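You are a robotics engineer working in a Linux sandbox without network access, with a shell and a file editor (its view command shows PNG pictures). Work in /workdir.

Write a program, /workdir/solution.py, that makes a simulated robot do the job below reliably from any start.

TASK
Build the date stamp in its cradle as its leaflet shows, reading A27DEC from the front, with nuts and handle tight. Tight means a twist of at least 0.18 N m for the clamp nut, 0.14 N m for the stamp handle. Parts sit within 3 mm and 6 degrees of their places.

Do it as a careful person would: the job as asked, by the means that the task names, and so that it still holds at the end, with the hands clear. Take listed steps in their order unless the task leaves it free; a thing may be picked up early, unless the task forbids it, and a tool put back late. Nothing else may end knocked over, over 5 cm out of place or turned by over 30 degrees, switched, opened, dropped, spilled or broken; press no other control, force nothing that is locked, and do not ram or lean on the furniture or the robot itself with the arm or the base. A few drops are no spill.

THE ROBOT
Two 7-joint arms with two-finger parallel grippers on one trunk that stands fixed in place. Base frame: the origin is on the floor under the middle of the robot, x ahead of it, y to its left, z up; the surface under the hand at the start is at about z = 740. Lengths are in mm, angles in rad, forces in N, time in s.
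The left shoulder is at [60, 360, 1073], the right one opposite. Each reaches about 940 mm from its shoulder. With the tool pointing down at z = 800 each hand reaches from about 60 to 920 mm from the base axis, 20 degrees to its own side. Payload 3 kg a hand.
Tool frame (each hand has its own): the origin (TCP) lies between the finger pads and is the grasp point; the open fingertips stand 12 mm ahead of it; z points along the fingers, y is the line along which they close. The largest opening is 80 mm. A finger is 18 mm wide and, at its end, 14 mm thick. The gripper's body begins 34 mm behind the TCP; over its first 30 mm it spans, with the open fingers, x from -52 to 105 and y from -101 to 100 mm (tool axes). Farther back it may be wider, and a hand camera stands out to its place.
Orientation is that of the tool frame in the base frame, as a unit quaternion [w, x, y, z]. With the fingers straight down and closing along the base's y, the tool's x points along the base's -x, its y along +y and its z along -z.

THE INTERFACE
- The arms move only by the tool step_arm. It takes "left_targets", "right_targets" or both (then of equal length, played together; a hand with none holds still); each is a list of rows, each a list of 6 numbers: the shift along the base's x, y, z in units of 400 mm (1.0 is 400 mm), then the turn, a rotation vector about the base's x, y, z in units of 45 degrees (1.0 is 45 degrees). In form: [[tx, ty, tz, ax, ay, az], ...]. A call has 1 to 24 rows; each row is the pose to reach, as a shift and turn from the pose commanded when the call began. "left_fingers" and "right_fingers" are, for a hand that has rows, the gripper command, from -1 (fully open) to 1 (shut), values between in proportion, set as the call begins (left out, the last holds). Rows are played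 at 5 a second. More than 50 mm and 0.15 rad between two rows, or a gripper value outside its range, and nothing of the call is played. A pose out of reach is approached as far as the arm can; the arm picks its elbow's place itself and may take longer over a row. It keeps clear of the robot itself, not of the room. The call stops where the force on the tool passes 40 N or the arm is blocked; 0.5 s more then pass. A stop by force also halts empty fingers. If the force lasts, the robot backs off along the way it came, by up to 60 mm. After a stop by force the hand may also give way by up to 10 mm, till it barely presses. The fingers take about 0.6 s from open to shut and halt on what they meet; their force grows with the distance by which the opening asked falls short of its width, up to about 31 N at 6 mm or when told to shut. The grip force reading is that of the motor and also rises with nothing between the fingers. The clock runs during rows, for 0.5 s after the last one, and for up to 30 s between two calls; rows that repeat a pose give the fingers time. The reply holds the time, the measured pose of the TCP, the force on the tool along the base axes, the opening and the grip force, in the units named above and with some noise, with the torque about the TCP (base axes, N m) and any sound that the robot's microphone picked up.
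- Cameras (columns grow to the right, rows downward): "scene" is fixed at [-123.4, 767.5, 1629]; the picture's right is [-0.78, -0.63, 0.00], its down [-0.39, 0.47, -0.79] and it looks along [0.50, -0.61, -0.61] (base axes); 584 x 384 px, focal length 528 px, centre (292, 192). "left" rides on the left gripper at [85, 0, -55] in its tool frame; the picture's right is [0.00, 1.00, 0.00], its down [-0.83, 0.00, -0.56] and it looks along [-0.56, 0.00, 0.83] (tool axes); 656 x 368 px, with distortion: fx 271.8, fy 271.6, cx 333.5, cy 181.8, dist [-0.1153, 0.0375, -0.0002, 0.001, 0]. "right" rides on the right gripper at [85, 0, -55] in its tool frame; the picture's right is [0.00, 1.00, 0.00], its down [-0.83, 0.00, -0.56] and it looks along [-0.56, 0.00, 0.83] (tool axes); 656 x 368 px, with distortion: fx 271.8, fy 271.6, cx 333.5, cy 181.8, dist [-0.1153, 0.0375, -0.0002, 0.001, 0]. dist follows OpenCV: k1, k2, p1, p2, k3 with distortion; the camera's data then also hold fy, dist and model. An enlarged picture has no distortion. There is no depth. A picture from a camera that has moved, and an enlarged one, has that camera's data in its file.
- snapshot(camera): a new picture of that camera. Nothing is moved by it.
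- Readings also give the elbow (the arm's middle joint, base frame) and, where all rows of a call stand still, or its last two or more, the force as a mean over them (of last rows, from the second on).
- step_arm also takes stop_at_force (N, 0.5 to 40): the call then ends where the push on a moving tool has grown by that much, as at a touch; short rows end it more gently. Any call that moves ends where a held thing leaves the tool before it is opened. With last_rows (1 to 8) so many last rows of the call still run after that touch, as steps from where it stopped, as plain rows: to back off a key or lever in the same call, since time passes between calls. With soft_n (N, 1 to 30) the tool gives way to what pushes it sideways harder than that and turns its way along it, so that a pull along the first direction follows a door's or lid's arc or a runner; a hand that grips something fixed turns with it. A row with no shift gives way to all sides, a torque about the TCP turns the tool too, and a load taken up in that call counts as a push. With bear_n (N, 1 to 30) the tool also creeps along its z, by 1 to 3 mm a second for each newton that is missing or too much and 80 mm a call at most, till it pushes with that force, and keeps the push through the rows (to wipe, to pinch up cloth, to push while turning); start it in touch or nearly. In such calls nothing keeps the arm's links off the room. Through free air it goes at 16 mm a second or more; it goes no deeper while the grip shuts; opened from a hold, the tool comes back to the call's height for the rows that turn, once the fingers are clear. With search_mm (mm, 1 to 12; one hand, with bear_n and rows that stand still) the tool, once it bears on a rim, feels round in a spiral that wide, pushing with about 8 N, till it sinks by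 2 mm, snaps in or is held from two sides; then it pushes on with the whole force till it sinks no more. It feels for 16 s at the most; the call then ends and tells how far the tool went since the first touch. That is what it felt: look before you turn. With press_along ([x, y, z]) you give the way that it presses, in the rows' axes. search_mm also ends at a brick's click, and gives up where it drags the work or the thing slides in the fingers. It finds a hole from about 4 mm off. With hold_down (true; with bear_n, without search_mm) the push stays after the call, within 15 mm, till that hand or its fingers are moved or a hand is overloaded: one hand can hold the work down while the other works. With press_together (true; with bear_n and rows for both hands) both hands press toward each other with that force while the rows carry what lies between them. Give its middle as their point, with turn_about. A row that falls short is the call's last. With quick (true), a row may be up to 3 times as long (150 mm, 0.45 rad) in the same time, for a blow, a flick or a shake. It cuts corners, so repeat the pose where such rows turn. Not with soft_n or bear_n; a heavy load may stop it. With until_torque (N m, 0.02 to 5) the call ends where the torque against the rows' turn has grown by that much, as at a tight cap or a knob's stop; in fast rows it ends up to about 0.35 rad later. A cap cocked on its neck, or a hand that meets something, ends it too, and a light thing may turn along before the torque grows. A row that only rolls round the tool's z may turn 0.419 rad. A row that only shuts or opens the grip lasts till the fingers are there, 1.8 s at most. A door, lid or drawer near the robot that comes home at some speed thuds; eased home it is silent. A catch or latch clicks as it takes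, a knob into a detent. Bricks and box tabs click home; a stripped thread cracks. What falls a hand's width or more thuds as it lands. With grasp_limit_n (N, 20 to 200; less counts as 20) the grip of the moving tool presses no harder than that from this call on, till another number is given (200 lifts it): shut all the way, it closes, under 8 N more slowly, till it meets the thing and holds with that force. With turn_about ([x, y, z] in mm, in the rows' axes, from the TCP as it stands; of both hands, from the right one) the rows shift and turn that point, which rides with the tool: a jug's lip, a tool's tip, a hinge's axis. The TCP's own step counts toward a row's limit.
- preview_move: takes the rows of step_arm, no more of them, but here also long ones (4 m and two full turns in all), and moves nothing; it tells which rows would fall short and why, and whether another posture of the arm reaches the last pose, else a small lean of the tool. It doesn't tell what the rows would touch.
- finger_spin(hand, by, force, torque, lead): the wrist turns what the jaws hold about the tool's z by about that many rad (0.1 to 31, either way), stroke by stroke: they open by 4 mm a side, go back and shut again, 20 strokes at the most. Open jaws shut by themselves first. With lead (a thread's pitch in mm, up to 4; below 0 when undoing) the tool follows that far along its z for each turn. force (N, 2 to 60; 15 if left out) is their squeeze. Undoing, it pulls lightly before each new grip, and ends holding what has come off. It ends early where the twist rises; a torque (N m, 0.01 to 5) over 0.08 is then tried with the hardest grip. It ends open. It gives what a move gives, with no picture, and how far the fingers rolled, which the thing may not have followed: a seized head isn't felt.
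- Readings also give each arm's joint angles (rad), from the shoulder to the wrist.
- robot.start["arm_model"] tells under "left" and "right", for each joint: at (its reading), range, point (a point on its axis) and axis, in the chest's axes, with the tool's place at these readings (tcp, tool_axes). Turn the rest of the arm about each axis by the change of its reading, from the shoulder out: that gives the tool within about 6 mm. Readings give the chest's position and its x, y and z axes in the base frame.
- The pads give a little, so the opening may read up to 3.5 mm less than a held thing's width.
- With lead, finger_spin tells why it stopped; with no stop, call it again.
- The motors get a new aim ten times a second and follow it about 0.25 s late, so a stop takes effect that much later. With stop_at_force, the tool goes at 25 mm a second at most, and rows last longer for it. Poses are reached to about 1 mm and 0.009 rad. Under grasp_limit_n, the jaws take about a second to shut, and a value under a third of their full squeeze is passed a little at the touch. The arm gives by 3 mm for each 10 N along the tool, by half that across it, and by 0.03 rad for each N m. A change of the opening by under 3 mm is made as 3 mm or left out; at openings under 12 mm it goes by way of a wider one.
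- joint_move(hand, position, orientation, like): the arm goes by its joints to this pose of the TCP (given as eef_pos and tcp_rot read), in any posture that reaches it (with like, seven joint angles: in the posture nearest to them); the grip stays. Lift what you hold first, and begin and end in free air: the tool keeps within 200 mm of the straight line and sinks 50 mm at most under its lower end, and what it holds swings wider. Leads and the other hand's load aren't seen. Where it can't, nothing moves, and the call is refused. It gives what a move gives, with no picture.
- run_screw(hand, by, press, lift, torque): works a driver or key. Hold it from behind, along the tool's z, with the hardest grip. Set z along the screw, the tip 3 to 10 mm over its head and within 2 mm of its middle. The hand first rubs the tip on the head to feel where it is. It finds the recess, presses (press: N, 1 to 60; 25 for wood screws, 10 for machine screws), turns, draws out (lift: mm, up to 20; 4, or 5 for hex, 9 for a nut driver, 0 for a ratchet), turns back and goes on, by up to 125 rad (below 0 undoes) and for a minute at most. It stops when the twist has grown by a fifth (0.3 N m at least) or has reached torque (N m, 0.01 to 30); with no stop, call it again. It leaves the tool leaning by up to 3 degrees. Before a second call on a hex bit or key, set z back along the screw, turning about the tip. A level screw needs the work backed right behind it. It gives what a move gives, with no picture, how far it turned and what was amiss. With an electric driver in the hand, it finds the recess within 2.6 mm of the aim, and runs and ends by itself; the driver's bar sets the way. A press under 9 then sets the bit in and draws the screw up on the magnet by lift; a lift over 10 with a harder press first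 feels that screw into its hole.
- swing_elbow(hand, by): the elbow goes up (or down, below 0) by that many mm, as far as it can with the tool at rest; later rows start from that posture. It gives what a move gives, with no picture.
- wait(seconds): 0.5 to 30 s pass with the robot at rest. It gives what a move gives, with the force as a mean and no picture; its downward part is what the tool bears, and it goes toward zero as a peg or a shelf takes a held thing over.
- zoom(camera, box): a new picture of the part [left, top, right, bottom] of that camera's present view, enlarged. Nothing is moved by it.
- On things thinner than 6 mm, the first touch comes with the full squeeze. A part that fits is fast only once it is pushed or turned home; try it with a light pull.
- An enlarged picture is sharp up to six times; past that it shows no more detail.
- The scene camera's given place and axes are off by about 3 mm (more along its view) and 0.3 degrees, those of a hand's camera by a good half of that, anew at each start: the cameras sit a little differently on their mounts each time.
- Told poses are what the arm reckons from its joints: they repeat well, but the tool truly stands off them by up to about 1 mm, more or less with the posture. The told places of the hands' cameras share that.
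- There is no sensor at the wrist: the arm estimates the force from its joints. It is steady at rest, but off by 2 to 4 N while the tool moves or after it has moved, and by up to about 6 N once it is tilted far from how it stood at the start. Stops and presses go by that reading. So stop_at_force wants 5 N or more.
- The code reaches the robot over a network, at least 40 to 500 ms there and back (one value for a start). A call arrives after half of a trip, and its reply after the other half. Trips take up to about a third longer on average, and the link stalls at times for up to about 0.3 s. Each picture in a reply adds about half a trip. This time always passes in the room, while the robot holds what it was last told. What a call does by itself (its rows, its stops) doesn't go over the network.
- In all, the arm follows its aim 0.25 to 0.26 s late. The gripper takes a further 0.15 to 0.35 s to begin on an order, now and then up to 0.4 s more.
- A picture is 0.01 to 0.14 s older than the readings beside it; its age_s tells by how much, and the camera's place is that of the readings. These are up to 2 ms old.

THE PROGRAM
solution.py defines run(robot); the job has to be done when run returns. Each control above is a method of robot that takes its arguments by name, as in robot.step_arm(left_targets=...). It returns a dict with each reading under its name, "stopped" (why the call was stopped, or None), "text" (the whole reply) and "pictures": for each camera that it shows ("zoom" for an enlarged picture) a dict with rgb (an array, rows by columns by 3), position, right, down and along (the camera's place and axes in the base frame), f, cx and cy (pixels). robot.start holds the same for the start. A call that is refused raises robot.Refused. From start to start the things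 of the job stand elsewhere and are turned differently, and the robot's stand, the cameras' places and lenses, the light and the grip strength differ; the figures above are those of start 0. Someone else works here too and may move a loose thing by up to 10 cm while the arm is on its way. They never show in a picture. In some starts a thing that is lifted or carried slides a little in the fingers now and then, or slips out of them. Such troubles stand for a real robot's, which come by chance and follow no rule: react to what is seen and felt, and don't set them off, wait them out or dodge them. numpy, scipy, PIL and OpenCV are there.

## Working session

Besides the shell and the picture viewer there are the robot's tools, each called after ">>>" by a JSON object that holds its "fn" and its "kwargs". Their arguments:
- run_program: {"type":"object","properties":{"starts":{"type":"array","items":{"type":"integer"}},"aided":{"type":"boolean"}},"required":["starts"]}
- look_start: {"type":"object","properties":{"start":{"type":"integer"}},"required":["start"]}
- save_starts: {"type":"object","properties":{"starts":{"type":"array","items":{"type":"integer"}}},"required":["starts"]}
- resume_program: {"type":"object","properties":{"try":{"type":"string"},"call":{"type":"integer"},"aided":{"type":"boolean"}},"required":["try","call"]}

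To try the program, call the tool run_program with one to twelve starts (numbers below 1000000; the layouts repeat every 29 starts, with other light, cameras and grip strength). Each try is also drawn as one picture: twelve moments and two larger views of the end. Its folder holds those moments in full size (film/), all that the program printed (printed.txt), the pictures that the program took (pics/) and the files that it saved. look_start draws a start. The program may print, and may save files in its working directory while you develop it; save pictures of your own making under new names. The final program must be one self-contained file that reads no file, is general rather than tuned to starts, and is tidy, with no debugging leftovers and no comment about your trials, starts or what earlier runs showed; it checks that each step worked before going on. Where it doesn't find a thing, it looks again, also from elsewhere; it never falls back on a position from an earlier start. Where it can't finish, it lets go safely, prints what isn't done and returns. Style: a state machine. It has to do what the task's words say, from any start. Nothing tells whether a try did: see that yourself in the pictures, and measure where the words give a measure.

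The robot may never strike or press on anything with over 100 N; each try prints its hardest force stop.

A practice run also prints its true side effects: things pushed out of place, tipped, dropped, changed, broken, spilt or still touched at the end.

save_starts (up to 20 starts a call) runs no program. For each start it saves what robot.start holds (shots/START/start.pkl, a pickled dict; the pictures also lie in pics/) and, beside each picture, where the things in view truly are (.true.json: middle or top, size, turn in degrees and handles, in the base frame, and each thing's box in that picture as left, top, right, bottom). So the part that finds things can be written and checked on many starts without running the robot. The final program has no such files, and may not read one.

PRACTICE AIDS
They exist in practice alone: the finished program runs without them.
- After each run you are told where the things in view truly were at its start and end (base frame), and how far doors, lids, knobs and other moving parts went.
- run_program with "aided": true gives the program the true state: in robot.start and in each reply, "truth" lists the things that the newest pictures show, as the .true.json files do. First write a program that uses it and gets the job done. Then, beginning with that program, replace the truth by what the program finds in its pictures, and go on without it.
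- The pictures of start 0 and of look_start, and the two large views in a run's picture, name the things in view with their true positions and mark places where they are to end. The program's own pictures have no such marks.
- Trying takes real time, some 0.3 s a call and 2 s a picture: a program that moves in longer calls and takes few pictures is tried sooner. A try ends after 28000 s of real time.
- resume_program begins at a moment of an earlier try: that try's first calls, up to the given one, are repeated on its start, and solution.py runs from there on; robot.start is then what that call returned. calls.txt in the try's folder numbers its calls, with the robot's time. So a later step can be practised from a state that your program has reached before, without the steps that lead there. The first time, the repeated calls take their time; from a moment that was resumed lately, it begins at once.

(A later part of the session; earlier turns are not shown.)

```bash
cd /workdir && ls && ls src dev && wc -l src/* && cat dev/build.py && cat src/a_geometry.py src/b_models.py
```

```text
dev
pics
runs
shots
solution.py
src
start0
dev:
build.py
c1.py
c2.py
c3.py
c4.py
cal0.pkl
collect.py
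dbg.py
drops.py
ed.py
env.py
ev.sh
g1.py
g2.py
g3.py
g4.py
g5.py
glyphs.pkl
h1.py
inject.py
inject2.py
k1.py
k2.py
k3.py
k4.py
lib0.py
m.png
m1.py
m2.png
m3.png
mc.py
mont.py
p0.py
p1.py
p1a.py
p2.py
p3.py
p4.py
p5.py
p6.py
p7.py
p8.py
p_drag.py
p_drop.py
p_elbow.py
p_ik.py
p_ref.py
pl1.py
pl2.py
q1.py
q2.py
q3.py
q4.py
q5.py
r1.py
sv.py
t12.py
t13.py
t14.py
t52.py
t59.py
t63.py
truth.py
vis0.py
w1.py
w2.py
w3.py

src:
a_geometry.py
b_models.py
c_fitting.py
d_arm.py
e_world.py
f_planning.py
g_job.py
  178 src/a_geometry.py
  144 src/b_models.py
  256 src/c_fitting.py
  190 src/d_arm.py
  347 src/e_world.py
  281 src/f_planning.py
  603 src/g_job.py
 1999 total
import glob,sys
# usage: build.py [upto-letter] [extra files...]
args=sys.argv[1:]
upto=args.pop(0) if args and len(args[0])==1 else 'z'
fs=[f for f in sorted(glob.glob('/workdir/src/*.py')) if f.split('/')[-1][0]<=upto]+args
open('/workdir/solution.py','w').write('\n\n\n'.join(open(f).read().strip('\n') for f in fs)+'\n')
import copy
import enum
import functools
import itertools
import re
from collections import namedtuple

import cv2
import numpy as np
from scipy import ndimage
from scipy.spatial import ConvexHull
from scipy.spatial.transform import Rotation

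# ---------------------------------------------------------------------------
# Poses are 4 x 4 matrices; lengths are in mm and angles in rad.
# ---------------------------------------------------------------------------

X, Y, Z = np.eye(3)
DEG = np.pi / 180
norm, inverse = np.linalg.norm, np.linalg.inv


def unit(v):
    v = np.asarray(v, float)
    return v / np.maximum(norm(v, axis=-1, keepdims=True), 1e-12)


def dot(a, b):
    return (a * b).sum(-1)


def shift(*offset):
    pose = np.eye(4)
    pose[:3, 3] = np.ravel(offset)
    return pose


def turn(rotvec):
    pose = np.eye(4)
    pose[:3, :3] = cv2.Rodrigues(np.asarray(rotvec, float))[0]
    return pose


def apply(pose, points):
    return np.asarray(points, float) @ pose[:3, :3].T + pose[:3, 3]


def apply_each(poses, points):
    return points @ poses[:, :3, :3].transpose(0, 2, 1) + poses[:, None, :3, 3]


def attitude(pose):
    """The pose without its shift."""
    return shift(-pose[:3, 3]) @ pose


def turn_between(a, b):
    """Rotation vector, in base axes, that takes pose a to pose b."""
    return Rotation.from_matrix(b[:3, :3] @ a[:3, :3].T).as_rotvec()


def moved(pose, step):
    """The pose shifted by step[:3] and turned about its own origin by step[3:]."""
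    return shift(pose[:3, 3] + step[:3]) @ turn(step[3:]) @ attitude(pose)


def raised(pose, height):
    return shift(0, 0, height) @ pose


def at_least(pose, level):
    return raised(pose, max(level - pose[2, 3], 0))


def step_between(a, b):
    return np.r_[b[:3, 3] - a[:3, 3], turn_between(a, b)]


def heading(v):
    return np.arctan2(v[1], v[0])


def wrap(angle):
    return (angle + np.pi) % (2 * np.pi) - np.pi


def box(xs, ys, zs):
    return np.array(list(itertools.product(xs, ys, zs)), float)


def ring(radius, z, sides=24, x=0.0, y=0.0):
    a = np.arange(sides) * 2 * np.pi / sides
    return np.c_[x + radius * np.cos(a), y + radius * np.sin(a), np.full(sides, float(z))]


def lathe(profile, sides=24, x=0.0, y=0.0):
    return np.vstack([ring(radius, z, sides, x, y) for radius, z in profile])


def skin(corners, spacing):
    """Points spread over the convex hull of the corners."""
    planes = ConvexHull(corners).equations
    grid = box(*(np.linspace(low, high, int((high - low) / spacing) + 2)
                 for low, high in zip(corners.min(0), corners.max(0))))
    beyond = grid @ planes[:, :3].T + planes[:, 3]
    onto = grid - beyond.max(1)[:, None] * planes[beyond.argmax(1), :3]
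    return np.vstack([corners, onto[abs(beyond.max(1)) < spacing / 2]])


class Shape:
    """A rigid body made of coloured convex pieces, and of rims drawn on their faces."""

    def __init__(self, pieces, rims=(), spacing=1.5):
        self.pieces = pieces
        self.colours = np.array([colour for _, colour in pieces] + ['none'])
        self.corners = np.vstack([points for points, _ in pieces] + list(rims))
        self.planes, edges, first = [], [], 0
        for points, _ in pieces:
            hull = ConvexHull(points)
            faces = hull.equations
            self.planes.append(faces[np.unique(faces.round(3) + 0.0, axis=0, return_index=True)[1]])
            for i, j in zip(*np.nonzero(hull.neighbors > np.arange(len(faces))[:, None])):
                if faces[i, :3] @ faces[hull.neighbors[i, j], :3] < 0.9995:
                    edges.append((*(first + np.delete(hull.simplices[i], j)), False))
            first += len(points)
        for rim in rims:
            edges += [(first + i, first + (i + 1) % len(rim), True) for i in range(len(rim))]
            first += len(rim)
        samples = []
        for number, (a, b, drawn) in enumerate(edges):
            count = max(1, int(norm(self.corners[a] - self.corners[b]) / spacing))
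            samples += [(a, b, number, drawn, (k + 0.5) / count) for k in range(count)]
        self.samples = samples = np.array(samples)
        a, b = self.corners[samples[:, 0].astype(int)], self.corners[samples[:, 1].astype(int)]
        self.points = a + (b - a) * samples[:, 4:]
        self.tangents = unit(b - a)
        self.edge_of = samples[:, 2].astype(int)
        self.drawn = samples[:, 3] > 0
        self.middle = (self.corners.min(0) + self.corners.max(0)) / 2
        self.radius = norm(self.corners - self.middle, axis=1).max()

    def bounds(self, margin=0.0):
        return box(*zip(self.corners.min(0) - margin, self.corners.max(0) + margin))

    def cast(self, eye, rays):
        """Distance, face normal and piece (-1 for none) where unit rays first hit."""
        distance = np.full(len(rays), 1e6)
        normal, piece = np.zeros((len(rays), 3)), np.full(len(rays), -1)
        for k, planes in enumerate(self.planes):
            slope = rays @ planes[:, :3].T
            slope[slope == 0] = 1e-12
            t = -(planes[:, :3] @ eye + planes[:, 3]) / slope
            entries = np.where(slope < 0, t, -np.inf)
            near = entries.max(1)
            hit = (near < np.where(slope > 0, t, np.inf).min(1)) & (near > 0) & (near < distance)
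            distance[hit], piece[hit] = near[hit], k
            normal[hit] = planes[entries[hit].argmax(1), :3]
        return distance, normal, piece

    def visible_edges(self, eye):
        """Which edge samples show as an edge from a point in the body's frame."""
        rays = self.points - eye
        depth = norm(rays, axis=1)
        aside = 0.04 * unit(np.cross(rays, self.tangents))
        d1, n1, p1 = self.cast(eye, unit(rays + aside))
        d2, n2, p2 = self.cast(eye, unit(rays - aside))
        in_front = np.abs(np.minimum(d1, d2) - depth) < 0.9
        differs = ((self.colours[p1] != self.colours[p2]) | ((n1 * n2).sum(1) < 0.69)
                   | (np.abs(d1 - d2) > 4))
        across = norm(np.cross(unit(rays), self.tangents), axis=1) > 0.25
        modelled = (self.colours[p1] != 'vague') & (self.colours[p2] != 'vague')
        return in_front & (differs | self.drawn) & across & modelled

    def clearance(self, points):
        """Lower bound of each point's distance from the body; negative inside."""
        return np.min([(points @ p[:, :3].T + p[:, 3]).max(1) for p in self.planes], axis=0)


# ---------------------------------------------------------------------------
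# The parts. Each one's origin is the middle of its underside, with z up;
# x runs along the stamp from left to right as it is read.
# ---------------------------------------------------------------------------

TEXT = 'A27DEC'
TABLE_Z = 740.0
SLOT_PITCH = 19.5
STUD_X = 73.0
POCKET_Z = 20.0      # underside of the frame, over the underside of the cradle
TYPE_Z = -4.0        # underside of a set type, over the underside of the frame
TYPE_HEIGHT = 32.0
FRAME_HEIGHT = 16.0
FRAME_STUD_TOP = 44.0
COVER_Z = TYPE_Z + TYPE_HEIGHT
COVER_THICKNESS = 7.0
COVER_STUD_TOP = 17.0
NUT_HEIGHT = 18.0
NUT_Z = 36.0         # underside of a tight nut, over the underside of the frame
HANDLE_Z = 8.3       # underside of the tight handle, over the underside of the cover
SLOTS = [((slot - 2.5) * SLOT_PITCH, 0, TYPE_Z) for slot in range(len(TEXT))]

# Colour of each type, and the strokes of the character on its top.
GLYPHS = {
    'A': ('red', [[(-5.2, -6), (0, 6), (5.2, -6)], [(-3, -1.9), (3, -1.9)]]),
    'B': ('red', [[(-3.6, 0), (1, 0), (3.4, -1.6), (3.4, -4.2), (1, -5.6), (-3.6, -5.6),
                   (-3.6, 5.7), (0.5, 5.7), (2.3, 4.3), (2.3, 1.8), (0.5, 0)]]),
    '2': ('white', [[(-3, 4.5), (-1, 5.7), (1.2, 4.8), (2.2, 2.5), (1.2, -0.5), (-2.6, -5.6),
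                     (3.4, -5.6)]]),
    '3': ('white', [[(-2.4, 5.2), (0, 5.8), (2.2, 4.3), (2, 2), (-0.5, 0), (2.3, -1.6),
                     (2.1, -4.3), (-0.3, -5.6), (-2.6, -4.8)]]),
    '4': ('white', [[(2, -5.6), (2, 5.7), (-3.4, -1.4), (3.7, -1.4)]]),
    '7': ('white', [[(-3.6, 5.8), (2.6, 5.8), (-2.3, -5.3)]]),
    'C': ('blue', [[(5, 4.8), (2, 5.8), (-1.5, 5.2), (-4.2, 2.7), (-4.9, 0), (-4.2, -2.7),
                    (-1.5, -5.2), (2, -5.8), (5, -4.8)]]),
    'D': ('blue', [[(-5, 5.7), (0, 5.7), (3.5, 4), (5, 0), (3.5, -4), (0, -5.7), (-5, -5.7),
                    (-5, 5.7)]]),
    'E': ('blue', [[(3, 5.7), (-2.9, 5.7), (-2.9, -5.7), (3, -5.7)], [(-2.9, 0), (2.8, 0)]]),
}


def cradle_shape():
    def wall(xs, ys, top_xs, top_ys):
        return np.vstack([box(xs, ys, (9, 24.5)), box(top_xs, top_ys, (30,))]), 'green'

    pieces = [(box((-114, 114), (-41.5, 41.5), (0, 11.4)), 'green')]
    for s in (-1, 1):
        xs = (s * 64, s * 86.4)
        pieces.append((box(xs, (-20.4, 20.4), (9, POCKET_Z)), 'green'))
        pieces.append(wall((s * 86.4, s * 93.9), (-27, 27), (s * 88.4, s * 93.9), (-27, 27)))
        for t in (-1, 1):
            pieces.append(wall(xs, (t * 20.4, t * 27), xs, (t * 22.4, t * 27)))
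            pieces.append((lathe([(3.5, 9), (3.5, 13.2)], 12, s * 106, t * 33), 'stud'))
    return Shape(pieces, spacing=2.0)


def frame_shape():
    def bar(xs, ys, top_xs, top_ys):
        return np.vstack([box(xs, ys, (0, 13.5)), box(top_xs, top_ys, (FRAME_HEIGHT,))]), 'white'

    pieces, inner = [], (-12.4, 12.4)
    for s in (-1, 1):
        pieces.append(bar((-86, 86), (s * 12.4, s * 20), (-86, 86), (s * 13.2, s * 20)))
        pieces.append(bar((s * 57.2, s * 86), inner, (s * 57.9, s * 86), inner))
        pieces.append((lathe([(4, 15), (4, 43), (3, FRAME_STUD_TOP)], 16, s * STUD_X), 'stud'))
    for x in np.arange(-2, 3) * SLOT_PITCH:
        pieces.append(bar((x - 1.25, x + 1.25), inner, (x - 0.65, x + 0.65), inner))
    return Shape(pieces)


def type_shape(colour):
    body = [box((x - 8, 8 - x), (y - 12, 12 - y), (7.85 + z, 32 - z))
            for x, y, z in 0.4 * (1 - np.eye(3))]
    return Shape([(np.vstack(body), colour), (box((-7.1, 7.1), (-8.75, 8.75), (1.1, 7.85)), 'rubber'),
                  (box((-5, 5), (-6.5, 6.5), (0, 1.1)), 'vague')], spacing=0.9)


def nut_shape():
    rim = apply(turn(Z * 15 * DEG), lathe([(13.5, 6), (13.5, NUT_HEIGHT)], 12))
    return Shape([(rim, 'black'), (lathe([(8, 0), (8, 6)]), 'black')],
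                 [ring(4.3, NUT_HEIGHT), ring(4.3, 0)], spacing=0.9)


def handle_shape():
    return Shape([(lathe([(11.4, 0), (11.4, 12)]), 'brass'),
                  (lathe([(10.4, 12), (7.7, 23)]), 'red'),
                  (lathe([(7.7, 23), (8.7, 36)]), 'red'),
                  (lathe([(8.7, 36), (16.85, 48), (16.85, 65.5), (8.7, 72)]), 'red')],
                 [ring(4, 0)], spacing=1.4)


def cover_shape():
    return Shape([(box((-86, 86), (-18, 18), (0, COVER_THICKNESS)), 'clear'),
                  (lathe([(3, COVER_THICKNESS), (3, 16.4), (2.4, COVER_STUD_TOP)], 16), 'stud')],
                 [ring(4.8, COVER_THICKNESS, 16, x) for x in (-STUD_X, STUD_X)])


def rest_shape():
    bars = [box((s * 45, s * 55), (-26, 26), (0, 12)) for s in (-1, 1)]
    return Shape([(points, 'wood') for points in bars + [box((-45, 45), (-5, 5), (0, 5))]])


def leaflet_shape():
    """The leaflet on its stand, with its origin in the middle of its lower edge."""
    def wedge(*corners):
        return np.array([(x, y, z) for x in (-210, 210) for y, z in corners], float)

    return Shape([(wedge((0, 0), (28, 50), (28, 0)), 'print'),
                  (wedge((28, 0), (28, 50), (148, 265), (193, 0)), 'vague')], spacing=6)


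def glyph_picture(strokes):
    """A character drawn on 14 x 20 mm, at 2 px per mm."""
    canvas = np.zeros((200, 140), np.uint8)
    lines = [np.int32(np.multiply(stroke, (10, -10)) + (70, 100)) for stroke in strokes]
    cv2.polylines(canvas, lines, False, 255, 27)
    return cv2.resize(canvas, (28, 40), interpolation=cv2.INTER_AREA).astype(np.float32)


def finger_shape():
    """A finger in tool axes, its pad's face at y = 0."""
    def tip(ys):
        return np.vstack([box((-8.62, 8.62), ys, (-6.2, 8.42)), box((-6.5, 6.5), ys, (11.02,))])

    shank = np.vstack([box((-8.62, 8.62), (8.13, 15.7), (-6.2,)),
                       box((-10.74, 10.74), (16.44, 24.15), (-22,))])
    return Shape([(tip((-0.3, 3)), 'vague'), (tip((3, 9.45)), 'black'),
                  (tip((9.45, 14.4)), 'white'), (shank, 'white'),
                  (box((-11.5, 11.5), (12, 28), (-40, -21)), 'vague')], spacing=0.6)


CRADLE, FRAME, COVER = cradle_shape(), frame_shape(), cover_shape()
COVER_STUD = Shape(COVER.pieces[1:], spacing=0.4)
NUT, HANDLE, FINGER = nut_shape(), handle_shape(), finger_shape()
REST, LEAFLET = rest_shape(), leaflet_shape()
HOLDERS = [Shape([(box((-x, x), (-28, 28), (0, 18)), 'wood')], spacing=3) for x in (100, 80)]
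TYPES = {colour: type_shape(colour) for colour in ('red', 'white', 'blue')}
GLYPH_PICTURES = {glyph: glyph_picture(strokes) for glyph, (_, strokes) in GLYPHS.items()}


def fingers_at(tool, opening):
    return [(FINGER, tool @ turn(Z * a) @ shift(0, opening / 2, 0)) for a in (0, np.pi)]
```

```bash
cd /workdir && cat src/c_fitting.py src/d_arm.py
```

```text
# ---------------------------------------------------------------------------
# Pictures, and fitting a body's edges to them
# ---------------------------------------------------------------------------

def sample(image, uv, border=cv2.BORDER_REPLICATE):
    """Bilinear values of an image at a 2-D array of pixel positions."""
    return cv2.remap(np.float32(image), np.float32(uv), None, cv2.INTER_LINEAR, borderMode=border)


def blur(image, sigma):
    return cv2.GaussianBlur(image, (0, 0), sigma)


def local_mean(image, mask, sigma):
    mask = np.float32(mask)
    return blur(image * mask, sigma) / (blur(mask, sigma) + 1e-4)


class Camera:
    def __init__(self, pose, f, centre, size):
        self.pose, self.eye, self.f = pose, pose[:3, 3], f
        self.centre, self.size = np.asarray(centre), np.asarray(size)

    def project(self, points):
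        local = (np.asarray(points) - self.eye) @ self.pose[:3, :3]
        return local[..., :2] / np.maximum(local[..., 2:], 1.0) * self.f + self.centre

    def on_level(self, uv, z):
        flat = (np.asarray(uv) - self.centre) / self.f
        rays = np.concatenate([flat, np.ones_like(flat[..., :1])], -1) @ self.pose[:3, :3].T
        return self.eye + rays * ((z - self.eye[2]) / np.minimum(rays[..., 2:], -0.02))

    def grid(self):
        return np.dstack(np.meshgrid(*map(np.arange, self.size)))

    def inside(self, uv, margin=3):
        return ((uv >= margin) & (uv < self.size - 1 - margin)).all(-1)

    def scale(self, point):
        """Pixels per mm at a point."""
        return self.f / max((point - self.eye) @ self.pose[:3, 2], 1.0)

    def draw(self, shape, pose):
        """For each pixel, the number of the body's piece that shows there, or -1."""
        canvas = np.full(self.size[::-1], -1, np.int16)
        pieces = [apply(inverse(self.pose) @ pose, points) for points, _ in shape.pieces]
        for k in np.argsort([-norm(points.mean(0)) for points in pieces]):
            ahead = pieces[k][:, 2] > 20
            a, b = pieces[k][ahead, None], pieces[k][~ahead]
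            cuts = a + (b - a) * (a[..., 2:] - 20) / (a[..., 2:] - b[:, 2:])
            points = np.vstack([a[:, 0], cuts.reshape(-1, 3)])
            if len(points):
                uv = np.rint(points[:, :2] / points[:, 2:] * self.f + self.centre)
                cv2.fillConvexPoly(canvas, cv2.convexHull(np.int32(uv)), int(k))
        return canvas


class View(Camera):
    """An undistorted picture with its camera; blockers are (shape, pose) pairs in the way."""

    def __init__(self, picture, pose, blockers=()):
        rgb = np.float32(picture['rgb'])
        super().__init__(pose, picture['f'], (picture['cx'] - 0.5, picture['cy'] - 0.5),
                         rgb.shape[1::-1])
        self.blockers = list(blockers)
        self.tone = blur(np.log(rgb + 40), 0.7)
        self.light = blur(rgb, 0.7)
        self.grain = 1.5 * np.median(norm(self.tone[::3, 2:] - self.tone[::3, :-2], axis=2)) / 2
        red, green, blue = cv2.split(np.log(blur(rgb, 1) + 4))
        self.tints = np.dstack([red - blue, green - (red + blue) / 2, (red + green + blue) / 3])
        self.paint = {}

    def behind(self, blockers):
        view = copy.copy(self)
        view.blockers = self.blockers + list(blockers)
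        return view

    def shows(self, points, margin=3):
        seen = self.inside(self.project(points), margin)
        for shape, pose in self.blockers:
            back = inverse(pose)
            eye = apply(back, self.eye)
            rays = apply(back, points) - eye
            near = seen & (norm(np.cross(unit(rays), shape.middle - eye), axis=1) < shape.radius)
            if near.any():
                seen[near] = shape.cast(eye, unit(rays[near]))[0] > norm(rays[near], axis=1) - 0.5
        return seen

    def sort_colours(self, table_tint):
        """Work out a mask for each colour of part, judged against the table's colour."""
        alike = norm(self.tints[..., :2] - table_tint[:2], axis=2) < 0.1
        if alike.mean() > 0.1:
            table_tint = np.median(self.tints[alike][::7], axis=0)
        warm, green, light = cv2.split(self.tints - np.float32(table_tint))
        table = (abs(warm + 0.03) < 0.16) & (abs(green) < 0.09) & (light > -0.9)
        light = light - local_mean(light, table, 25)
        grey = (warm > 0.13) & (warm < 0.6) & (green < 0.09)
        black = (light < -0.8) & (warm > -0.25) & (warm < 0.6) & (green < 0.09) | grey & (light < -0.3)
        self.paint = {
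            'table': table, 'print': ~table, 'black': black, 'white': grey & (light > -0.6),
            'green': (green > 0.09) & (warm < 0.6), 'blue': warm < -0.25,
            'red': (warm > 0.55) & (green < -0.1), 'wood': (warm > 0.6) & (green > -0.1),
            'brass': (warm > 0.8) & (green > 0.08), 'rubber': (light < -0.5) & (warm > 0)}
        span = np.clip(14 * self.scale(self.on_level(self.size / 2, TABLE_Z)), 8, 60)
        teal, clear = green - 0.15 * warm - 0.1 * light, 0
        for ground, weight in (('table', 1), ('green', 0.4)):
            mask = cv2.erode(np.float32(self.paint[ground]), np.ones((5, 5)))
            excess = local_mean(teal, mask, 1.2) - local_mean(teal, mask, span)
            clear += weight * mask * np.clip(excess / 0.025, -1, 1)
        self.paint['clear'] = clear
        return self


class Outline:
    """The edge samples of a body that one view shows."""

    def __init__(self, shape, pose, view, most=900):
        index = np.flatnonzero(shape.visible_edges(apply(inverse(pose), view.eye)))
        index = index[view.shows(apply(pose, shape.points[index]))]
        self.index = index[::len(index) // most + 1]
        self.points, self.tangents = shape.points[self.index], shape.tangents[self.index]
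        self.edge_of = shape.edge_of[self.index]
        self.view = view

    def pixels(self, pose):
        """Picture positions of the samples and the directions across their edges."""
        uv = self.view.project(apply(pose, self.points))
        along = unit(self.view.project(apply(pose, self.points + 0.1 * self.tangents)) - uv)
        return uv, along[:, ::-1] * [1, -1]

    def steps(self, image, uv, across, reach):
        """Size of the picture's change across each edge, at offsets of -reach to reach px."""
        offsets = np.arange(-reach - 1, reach + 2)[None, :, None]
        line = uv[:, None] + offsets * across[:, None]
        along = across[:, None, ::-1] * [1, -1]
        profile = sum(sample(image, line + k * along) for k in (-3, -1.5, 0, 1.5, 3)) / 5
        change = (profile[:, 2:] - profile[:, :-2]) / 2
        same = (self.edge_of[1:] == self.edge_of[:-1]) & (norm(uv[1:] - uv[:-1], axis=1) < 25)
        total, count = change.copy(), np.ones(len(uv))
        for here, there in ((np.s_[1:], np.s_[:-1]), (np.s_[:-1], np.s_[1:])):
            total[here] += change[there] * same[:, None, None]
            count[here] += same
        return norm(total, axis=2) / count[:, None]

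    def ridges(self, uv, across, reach):
        """Edge evidence of 0 to 1 at the offsets where the change peaks."""
        size = self.steps(self.view.tone, uv, across, reach + 2)
        peak = size >= ndimage.maximum_filter1d(size, 5, axis=1)
        excess = np.maximum(size - 0.5 * self.view.grain, 0)
        return (peak * excess / (excess + 0.012 + self.view.grain))[:, 2:-2]

    def match(self, pose, reach):
        """Nearby picture edges: their positions, directions and strengths."""
        uv, across = self.pixels(pose)
        offsets = np.arange(-reach, reach + 1)
        ridges = self.ridges(uv, across, reach)
        best = (ridges * np.exp(-0.5 * (offsets / (0.8 * reach)) ** 2)).argmax(1)
        uv = uv + across * offsets[best, None]
        size = self.steps(self.view.light, uv, across, 2)
        weight = np.maximum(size - 0.4 * size[:, 1:4].max(1, keepdims=True), 1e-9)
        fine = np.clip(weight @ np.arange(-2, 3) / weight.sum(1), -1, 1)
        return uv + across * fine[:, None], across, ridges[np.arange(len(uv)), best]

    def misses(self, pose, found, across):
        return ((self.view.project(apply(pose, self.points)) - found) * across).sum(1)

    def slopes(self, pose, freedom, across):
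        """Pixels that the samples move across their edges for each row of freedom."""
        uv = self.view.project(apply(pose, self.points))
        return np.transpose([self.misses(moved(pose, row * 1e-3), uv, across) * 1e3
                             for row in freedom])


def outlines(shape, pose, views, most=900):
    found = [Outline(shape, pose, view, most) for view in views]
    return [outline for outline in found if len(outline.points) > 5]


def freedom(shifts, turns=(0, 0, 0), axes=np.eye(4), lever=(0, 0, 0)):
    """Rows of pose changes, each as large as its expected error (mm, degrees).

    lever leads from the point that the body turns about to the body's origin.
    """
    rows = np.diag(np.r_[shifts, np.multiply(turns, DEG)])
    rows = np.hstack([rows[:, :3] @ axes[:3, :3].T, rows[:, 3:] @ axes[:3, :3].T])
    rows[:, :3] += np.cross(rows[:, 3:], lever)
    return rows[norm(rows, axis=1) > 0]


def search(shape, pose, views, free, trials=500):
    """Coarse fit: a shrinking random search for the pose whose edges best meet the pictures'."""
    random = np.random.default_rng(0)
    for spread in (1.0, 0.3):
        tables = []
        for outline in outlines(shape, pose, views, 300):
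            uv, across = outline.pixels(pose)
            slopes = outline.slopes(pose, free * spread, across)
            typical = np.percentile(norm(slopes, axis=1), 75)
            reach = int(np.clip(2.5 * typical, 5, 90))
            tables.append((outline.ridges(uv, across, reach), slopes, reach, typical))
        if not tables:
            break
        best = np.zeros((1, len(free)))
        for width in (1.0, 0.5, 0.25, 0.12, 0.06):
            tries = best[random.integers(len(best), size=trials)]
            tries = np.vstack([best, tries + width * random.normal(size=tries.shape)])
            score = np.zeros(len(tries))
            for ridges, slopes, reach, typical in tables:
                slack = max(1.0, 0.3 * width * typical)
                half = min(int(2 * slack), reach)
                bell = -0.25 * (np.arange(-half, half + 1) / slack) ** 2
                table = ndimage.grey_dilation(ridges, structure=bell[None], mode='constant')
                table[:, [0, -1]] = 0
                at = np.clip(np.rint(tries @ slopes.T).astype(int) + reach, 0, 2 * reach)
                score += table[np.arange(len(table)), at].mean(1) / len(tables)
            best = tries[np.argsort(0.004 * (tries ** 2).sum(1) - score)[:12]]
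        pose = moved(pose, best[0] @ free * spread)
    return pose


def refine(shape, pose, views, free, reaches=(5, 3, 2), prior=None):
    """Fine fit by robust least squares, held lightly to the prior pose."""
    done = np.zeros(len(free))
    if prior is not None:
        done = np.linalg.lstsq(free.T, step_between(prior, pose), rcond=None)[0]
    for reach in reaches:
        matches = [(o, *o.match(pose, reach)) for o in outlines(shape, pose, views)]
        if not matches:
            break
        slopes = np.vstack([o.slopes(pose, free, across) for o, _, across, _ in matches])
        strength = np.concatenate([m[3] for m in matches])
        for _ in range(4):
            miss = np.concatenate([o.misses(pose, uv, across) for o, uv, across, _ in matches])
            weighted = slopes.T * (0.1 * strength ** 2 / (1 + (miss / (0.35 * reach)) ** 2))
            step = -np.linalg.solve(weighted @ slopes + np.eye(len(free)), weighted @ miss + done)
            done += step
            pose = moved(pose, step @ free)
    return pose


def support(shape, pose, views):
    """How well the pictures' edges bear out a pose, from 0 to 1."""
    scores = []
    for outline in outlines(shape, pose, views):
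        slack = max(1.2, 0.3 * outline.view.scale(apply(pose, shape.middle)))
        uv, across, strength = outline.match(pose, int(2 * slack + 0.5))
        scores.append(strength * np.exp(-0.5 * (outline.misses(pose, uv, across) / slack) ** 2))
    return float(np.concatenate(scores).mean()) if scores else 0.0


def fit(shape, pose, views, free):
    """The best pose near a guess, and its support."""
    found = refine(shape, search(shape, pose, views, free), views, free, prior=pose)
    return found, support(shape, found, views)


# ---------------------------------------------------------------------------
# An arm with its gripper and its camera
# ---------------------------------------------------------------------------

DOWN = turn(Y * np.pi)
MOUNT = shift(85, 0, -55) @ turn(-Y * np.arcsin(0.5625)) @ turn(Z * np.pi / 2)
WIDE_FRAME = (70, 0, 586, 290)   # the part of a hand's picture that the gripper leaves free
ROW_UNITS = np.repeat([400, 45 * DEG], 3)
WIDEST = 80.0
UPPER_ARM, FOREARM, FOREARM_CRANK = 326.6, 392.7, 12.1 * DEG
WRIST_OFFSET, TOOL_LENGTH = 88.0, 207.0
ROLL_MIDDLE = -45 * DEG          # middle of the last joint's range


def tool_pose(position, yaw=0.0, tilt=(0, 0, 0)):
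    return shift(position) @ turn(tilt) @ turn(Z * yaw) @ DOWN


def tilt_of(tool):
    """Rotation vector from straight down to the way that the fingers point."""
    axis = np.cross(-Z, tool[:3, 2])
    return unit(axis) * np.arctan2(norm(axis), -tool[2, 2])


def withdrawn(tool, distance):
    """A pose moved upward in the plane of its pads, so that they slide clear of a part."""
    return shift(distance * unit(Z - tool[2, 1] * tool[:3, 1])) @ tool


def ramp(value, easy, limit):
    """A cost that is 0 on the easy side, rises to 1 at the limit and is infinite past it."""
    share = np.maximum((value - easy) / (limit - easy), 0)
    return np.where(share > 1, np.inf, share ** 2)


class Arm:
    def __init__(self, robot, side):
        self.robot, self.side = robot, side
        self.sign = 1 if side == 'left' else -1
        chest = shift(robot.start['chest position'])
        chest[:3, :3] = np.transpose(robot.start['chest axes'])
        self.shoulder = apply(chest, robot.start['arm_model'][side]['point'][0])
        self.home = tool_pose((380, self.sign * 370, 1100))
        self.lens = robot.snapshot(camera=side)['pictures'][side]
        self.mount, self.table_tint = MOUNT, None
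        self.read(robot.start)

    def read(self, reply):
        def reading(name):
            return np.array(reply[f'{self.side}_{name}'], float)

        self.tool = shift(reading('eef_pos'))
        self.tool[:3, :3] = Rotation.from_quat(np.roll(reading('tcp_rot'), -1)).as_matrix()
        self.joints = reading('joint angles')
        self.opening = float(reading('grip_width'))
        return reply

    def posture(self, tools):
        """With the elbow up: the arm's stretch, the wrist's downward bend and its roll."""
        x, z = tools[..., :3, 0], tools[..., :3, 2]
        hub = tools[..., :3, 3] - TOOL_LENGTH * z - self.shoulder
        out = forward = unit(np.cross(z, np.cross(Z, hub)))
        for _ in range(3):
            wrist = hub - WRIST_OFFSET * out
            stretch = norm(wrist, axis=-1, keepdims=True)
            cosine = (FOREARM ** 2 + stretch ** 2 - UPPER_ARM ** 2) / (2 * FOREARM * stretch)
            dip = np.arccos(np.minimum(cosine, 1)) + FOREARM_CRANK - np.arcsin(unit(wrist)[..., 2:])
            ahead = unit(wrist * [1, 1, 0])
            forearm = ahead * np.cos(dip) - Z * np.sin(dip)
            # A nearly straight wrist leaves a sideways lean to the elbow.
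            forearm += forward * np.maximum(0.45 - dot(forearm, forward), 0)[..., None]
            out = unit(forearm - z * dot(forearm, z)[..., None])
        bend = np.arcsin(np.clip(-dot(z, ahead * np.sin(dip) + Z * np.cos(dip)), -1, 1))
        roll = self.sign * np.arctan2(dot(x, np.cross(z, out)), -dot(x, out))
        return stretch[..., 0], bend, ROLL_MIDDLE + wrap(roll - ROLL_MIDDLE)

    def strain(self, tools, slack=0.0):
        """How near tool poses are to the arm's limits; infinite for those out of reach."""
        stretch, bend, roll = self.posture(tools)
        return (1.5 * ramp(stretch - slack, 650, 710) + ramp(stretch + slack, 380, 300)
                + 4 * ramp(bend / DEG + slack, 22, -22)
                + ramp((abs(roll - ROLL_MIDDLE) - 2 * np.minimum(bend, 0)) / DEG - slack, 100, 150)
                + ramp(self.sign * tools[..., 1, 3] + slack, -150, -230))

    def rolled(self, tool, angle):
        """A pose turned about the tool's z till the wrist is at an angle from its middle."""
        return tool @ turn(Z * (angle + self.sign * (self.posture(tool)[2] - ROLL_MIDDLE)))

    def elbow(self, tools):
        """About how far out to its own side the elbow may swing at tool poses."""
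        hub = tools[..., :3, 3] - TOOL_LENGTH * tools[..., :3, 2] - self.shoulder
        lean = abs(dot(tools[..., :3, 2], unit(np.cross(Z, hub))))
        return self.shoulder + 0.45 * hub + 150 * self.sign * Y * lean[..., None]

    def coordinates(self, tool, roll=ROLL_MIDDLE):
        """Position, tilt and yaw of a tool pose; the yaw is the one nearest to a wrist angle."""
        position, tilt = tool[:3, 3], tilt_of(tool)
        near = heading(position - self.shoulder)
        near += self.sign * (roll - self.posture(tool_pose(position, near, tilt))[2])
        return np.r_[position, tilt, near + wrap(heading(-(turn(-tilt) @ tool)[:3, 0]) - near)]

    def path(self, waypoints, step=40.0, angle=0.13):
        """Evenly spaced poses through the waypoints, turning the way that the wrist allows."""
        poses, a = [], self.coordinates(self.tool, self.joints[6])
        for waypoint in waypoints:
            b = self.coordinates(waypoint)
            if abs(wrap(b[6] - a[6])) < 0.3 and norm(b[:2] - a[:2]) < 20:
                b[6] = a[6] + wrap(b[6] - a[6])
            count = int(np.ceil(max(norm(b[:3] - a[:3]) / step, norm(b[3:] - a[3:]) / angle, 1)))
            poses += [tool_pose(c[:3], c[6], c[3:6]) for c in np.linspace(a, b, count + 1)[1:]]
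            poses.append(waypoint)
            a = b
        return poses

    def rows(self, poses):
        rows = [(step_between(self.tool, pose) / ROW_UNITS).tolist() for pose in poses]
        return {f'{self.side}_targets': rows}

    def play(self, poses, opening=None, **options):
        """Go through poses, a row each; returns why the arm was stopped, or None."""
        if opening is not None:
            options[f'{self.side}_fingers'] = float(np.clip(1 - 2 * opening / WIDEST, -1, 1))
        for first in range(0, len(poses), 23):
            part = poses[first:first + 23]
            stopped = self.read(self.robot.step_arm(**self.rows(part), **options))['stopped']
            miss = step_between(part[-1], self.tool)
            if stopped or norm(miss[:3]) > 8 or norm(miss[3:]) > 0.06:
                return stopped or 'the arm fell short'
        return None

    def move(self, *waypoints, step=40.0, **options):
        return self.play(self.path(waypoints, step), **options)

    def swing_to(self, target):
        """Go through free air in stages by the joints, which keeps the elbow up and off the walls."""
        for tool in self.path([target], step=200, angle=0.8)[:-1]:
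            like = self.joints * [0, 1, 0, 1, 0, 1, 0] + [0.1, 0, -0.1, 0, 0, 0, 0]
            like[0] -= self.sign * heading(apply(tool, -TOOL_LENGTH * Z) - self.shoulder)
            like[5:] = self.posture(tool)[1:]
            stopped = self.by_joints(tool, like) if self.strain(tool, 8) < np.inf else self.move(tool)
            if stopped:
                return stopped
        return None

    def by_joints(self, tool, like):
        orientation = np.roll(Rotation.from_matrix(tool[:3, :3]).as_quat(), 1)
        try:
            return self.read(self.robot.joint_move(
                hand=self.side, position=tool[:3, 3].tolist(), orientation=orientation.tolist(),
                like=like.tolist()))['stopped']
        except self.robot.Refused:
            return self.move(tool)

    def set_fingers(self, opening):
        self.play([self.tool] * 5, opening, grasp_limit_n=100)

    def zoom(self, frame):
        picture = self.robot.zoom(camera=self.side, box=[int(v) for v in frame])['pictures']['zoom']
        return View(picture, self.tool @ self.mount, fingers_at(self.tool, self.opening))

    def look_around(self):
        return self.zoom(WIDE_FRAME).sort_colours(self.table_tint)

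    def look_at(self, points):
        """An enlarged view that just takes in the points."""
        lens = self.lens
        local = apply(inverse(self.tool @ self.mount), points)
        flat = np.clip(local[:, :2] / np.maximum(local[:, 2:], 20), -1.4, 1.4)
        r2 = (flat ** 2).sum(1, keepdims=True)
        uv = flat * (1 + lens['dist'][0] * r2 + lens['dist'][1] * r2 ** 2) * lens['f']
        size = np.array(lens['rgb'].shape[1::-1])
        uv = np.clip(uv + (lens['cx'], lens['cy']), 0, size)
        half = size / 2 * np.clip((np.ptp(uv, axis=0) / size).max(), 1 / 6, 1)
        middle = np.clip((uv.min(0) + uv.max(0)) / 2, half, size - half)
        return self.zoom(np.r_[middle - half, middle + half])

    def calibrate(self):
        """Find how the camera sits on the gripper from pictures of the two open fingers."""
        fingers = [pose for _, pose in fingers_at(np.eye(4), self.opening)]
        pieces = [(apply(pose, p), colour) for pose in fingers for p, colour in FINGER.pieces]
        views = [self.look_at(apply(self.tool @ pose, box((-14, 14), (-4, 28), (-24, 16))))
                 for pose in fingers]
        for view in views:
            view.blockers = []
        eye = shift(self.mount[:3, 3])
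        pair = Shape([(apply(inverse(eye), p), colour) for p, colour in pieces], spacing=0.6)
        seen, score = fit(pair, self.tool @ eye, views, freedom((2.5, 2.5, 2.5), (0.2, 0.2, 0.2)))
        if score > 0.5:
            self.mount = eye @ inverse(seen) @ self.tool @ self.mount
        return score > 0.5
```

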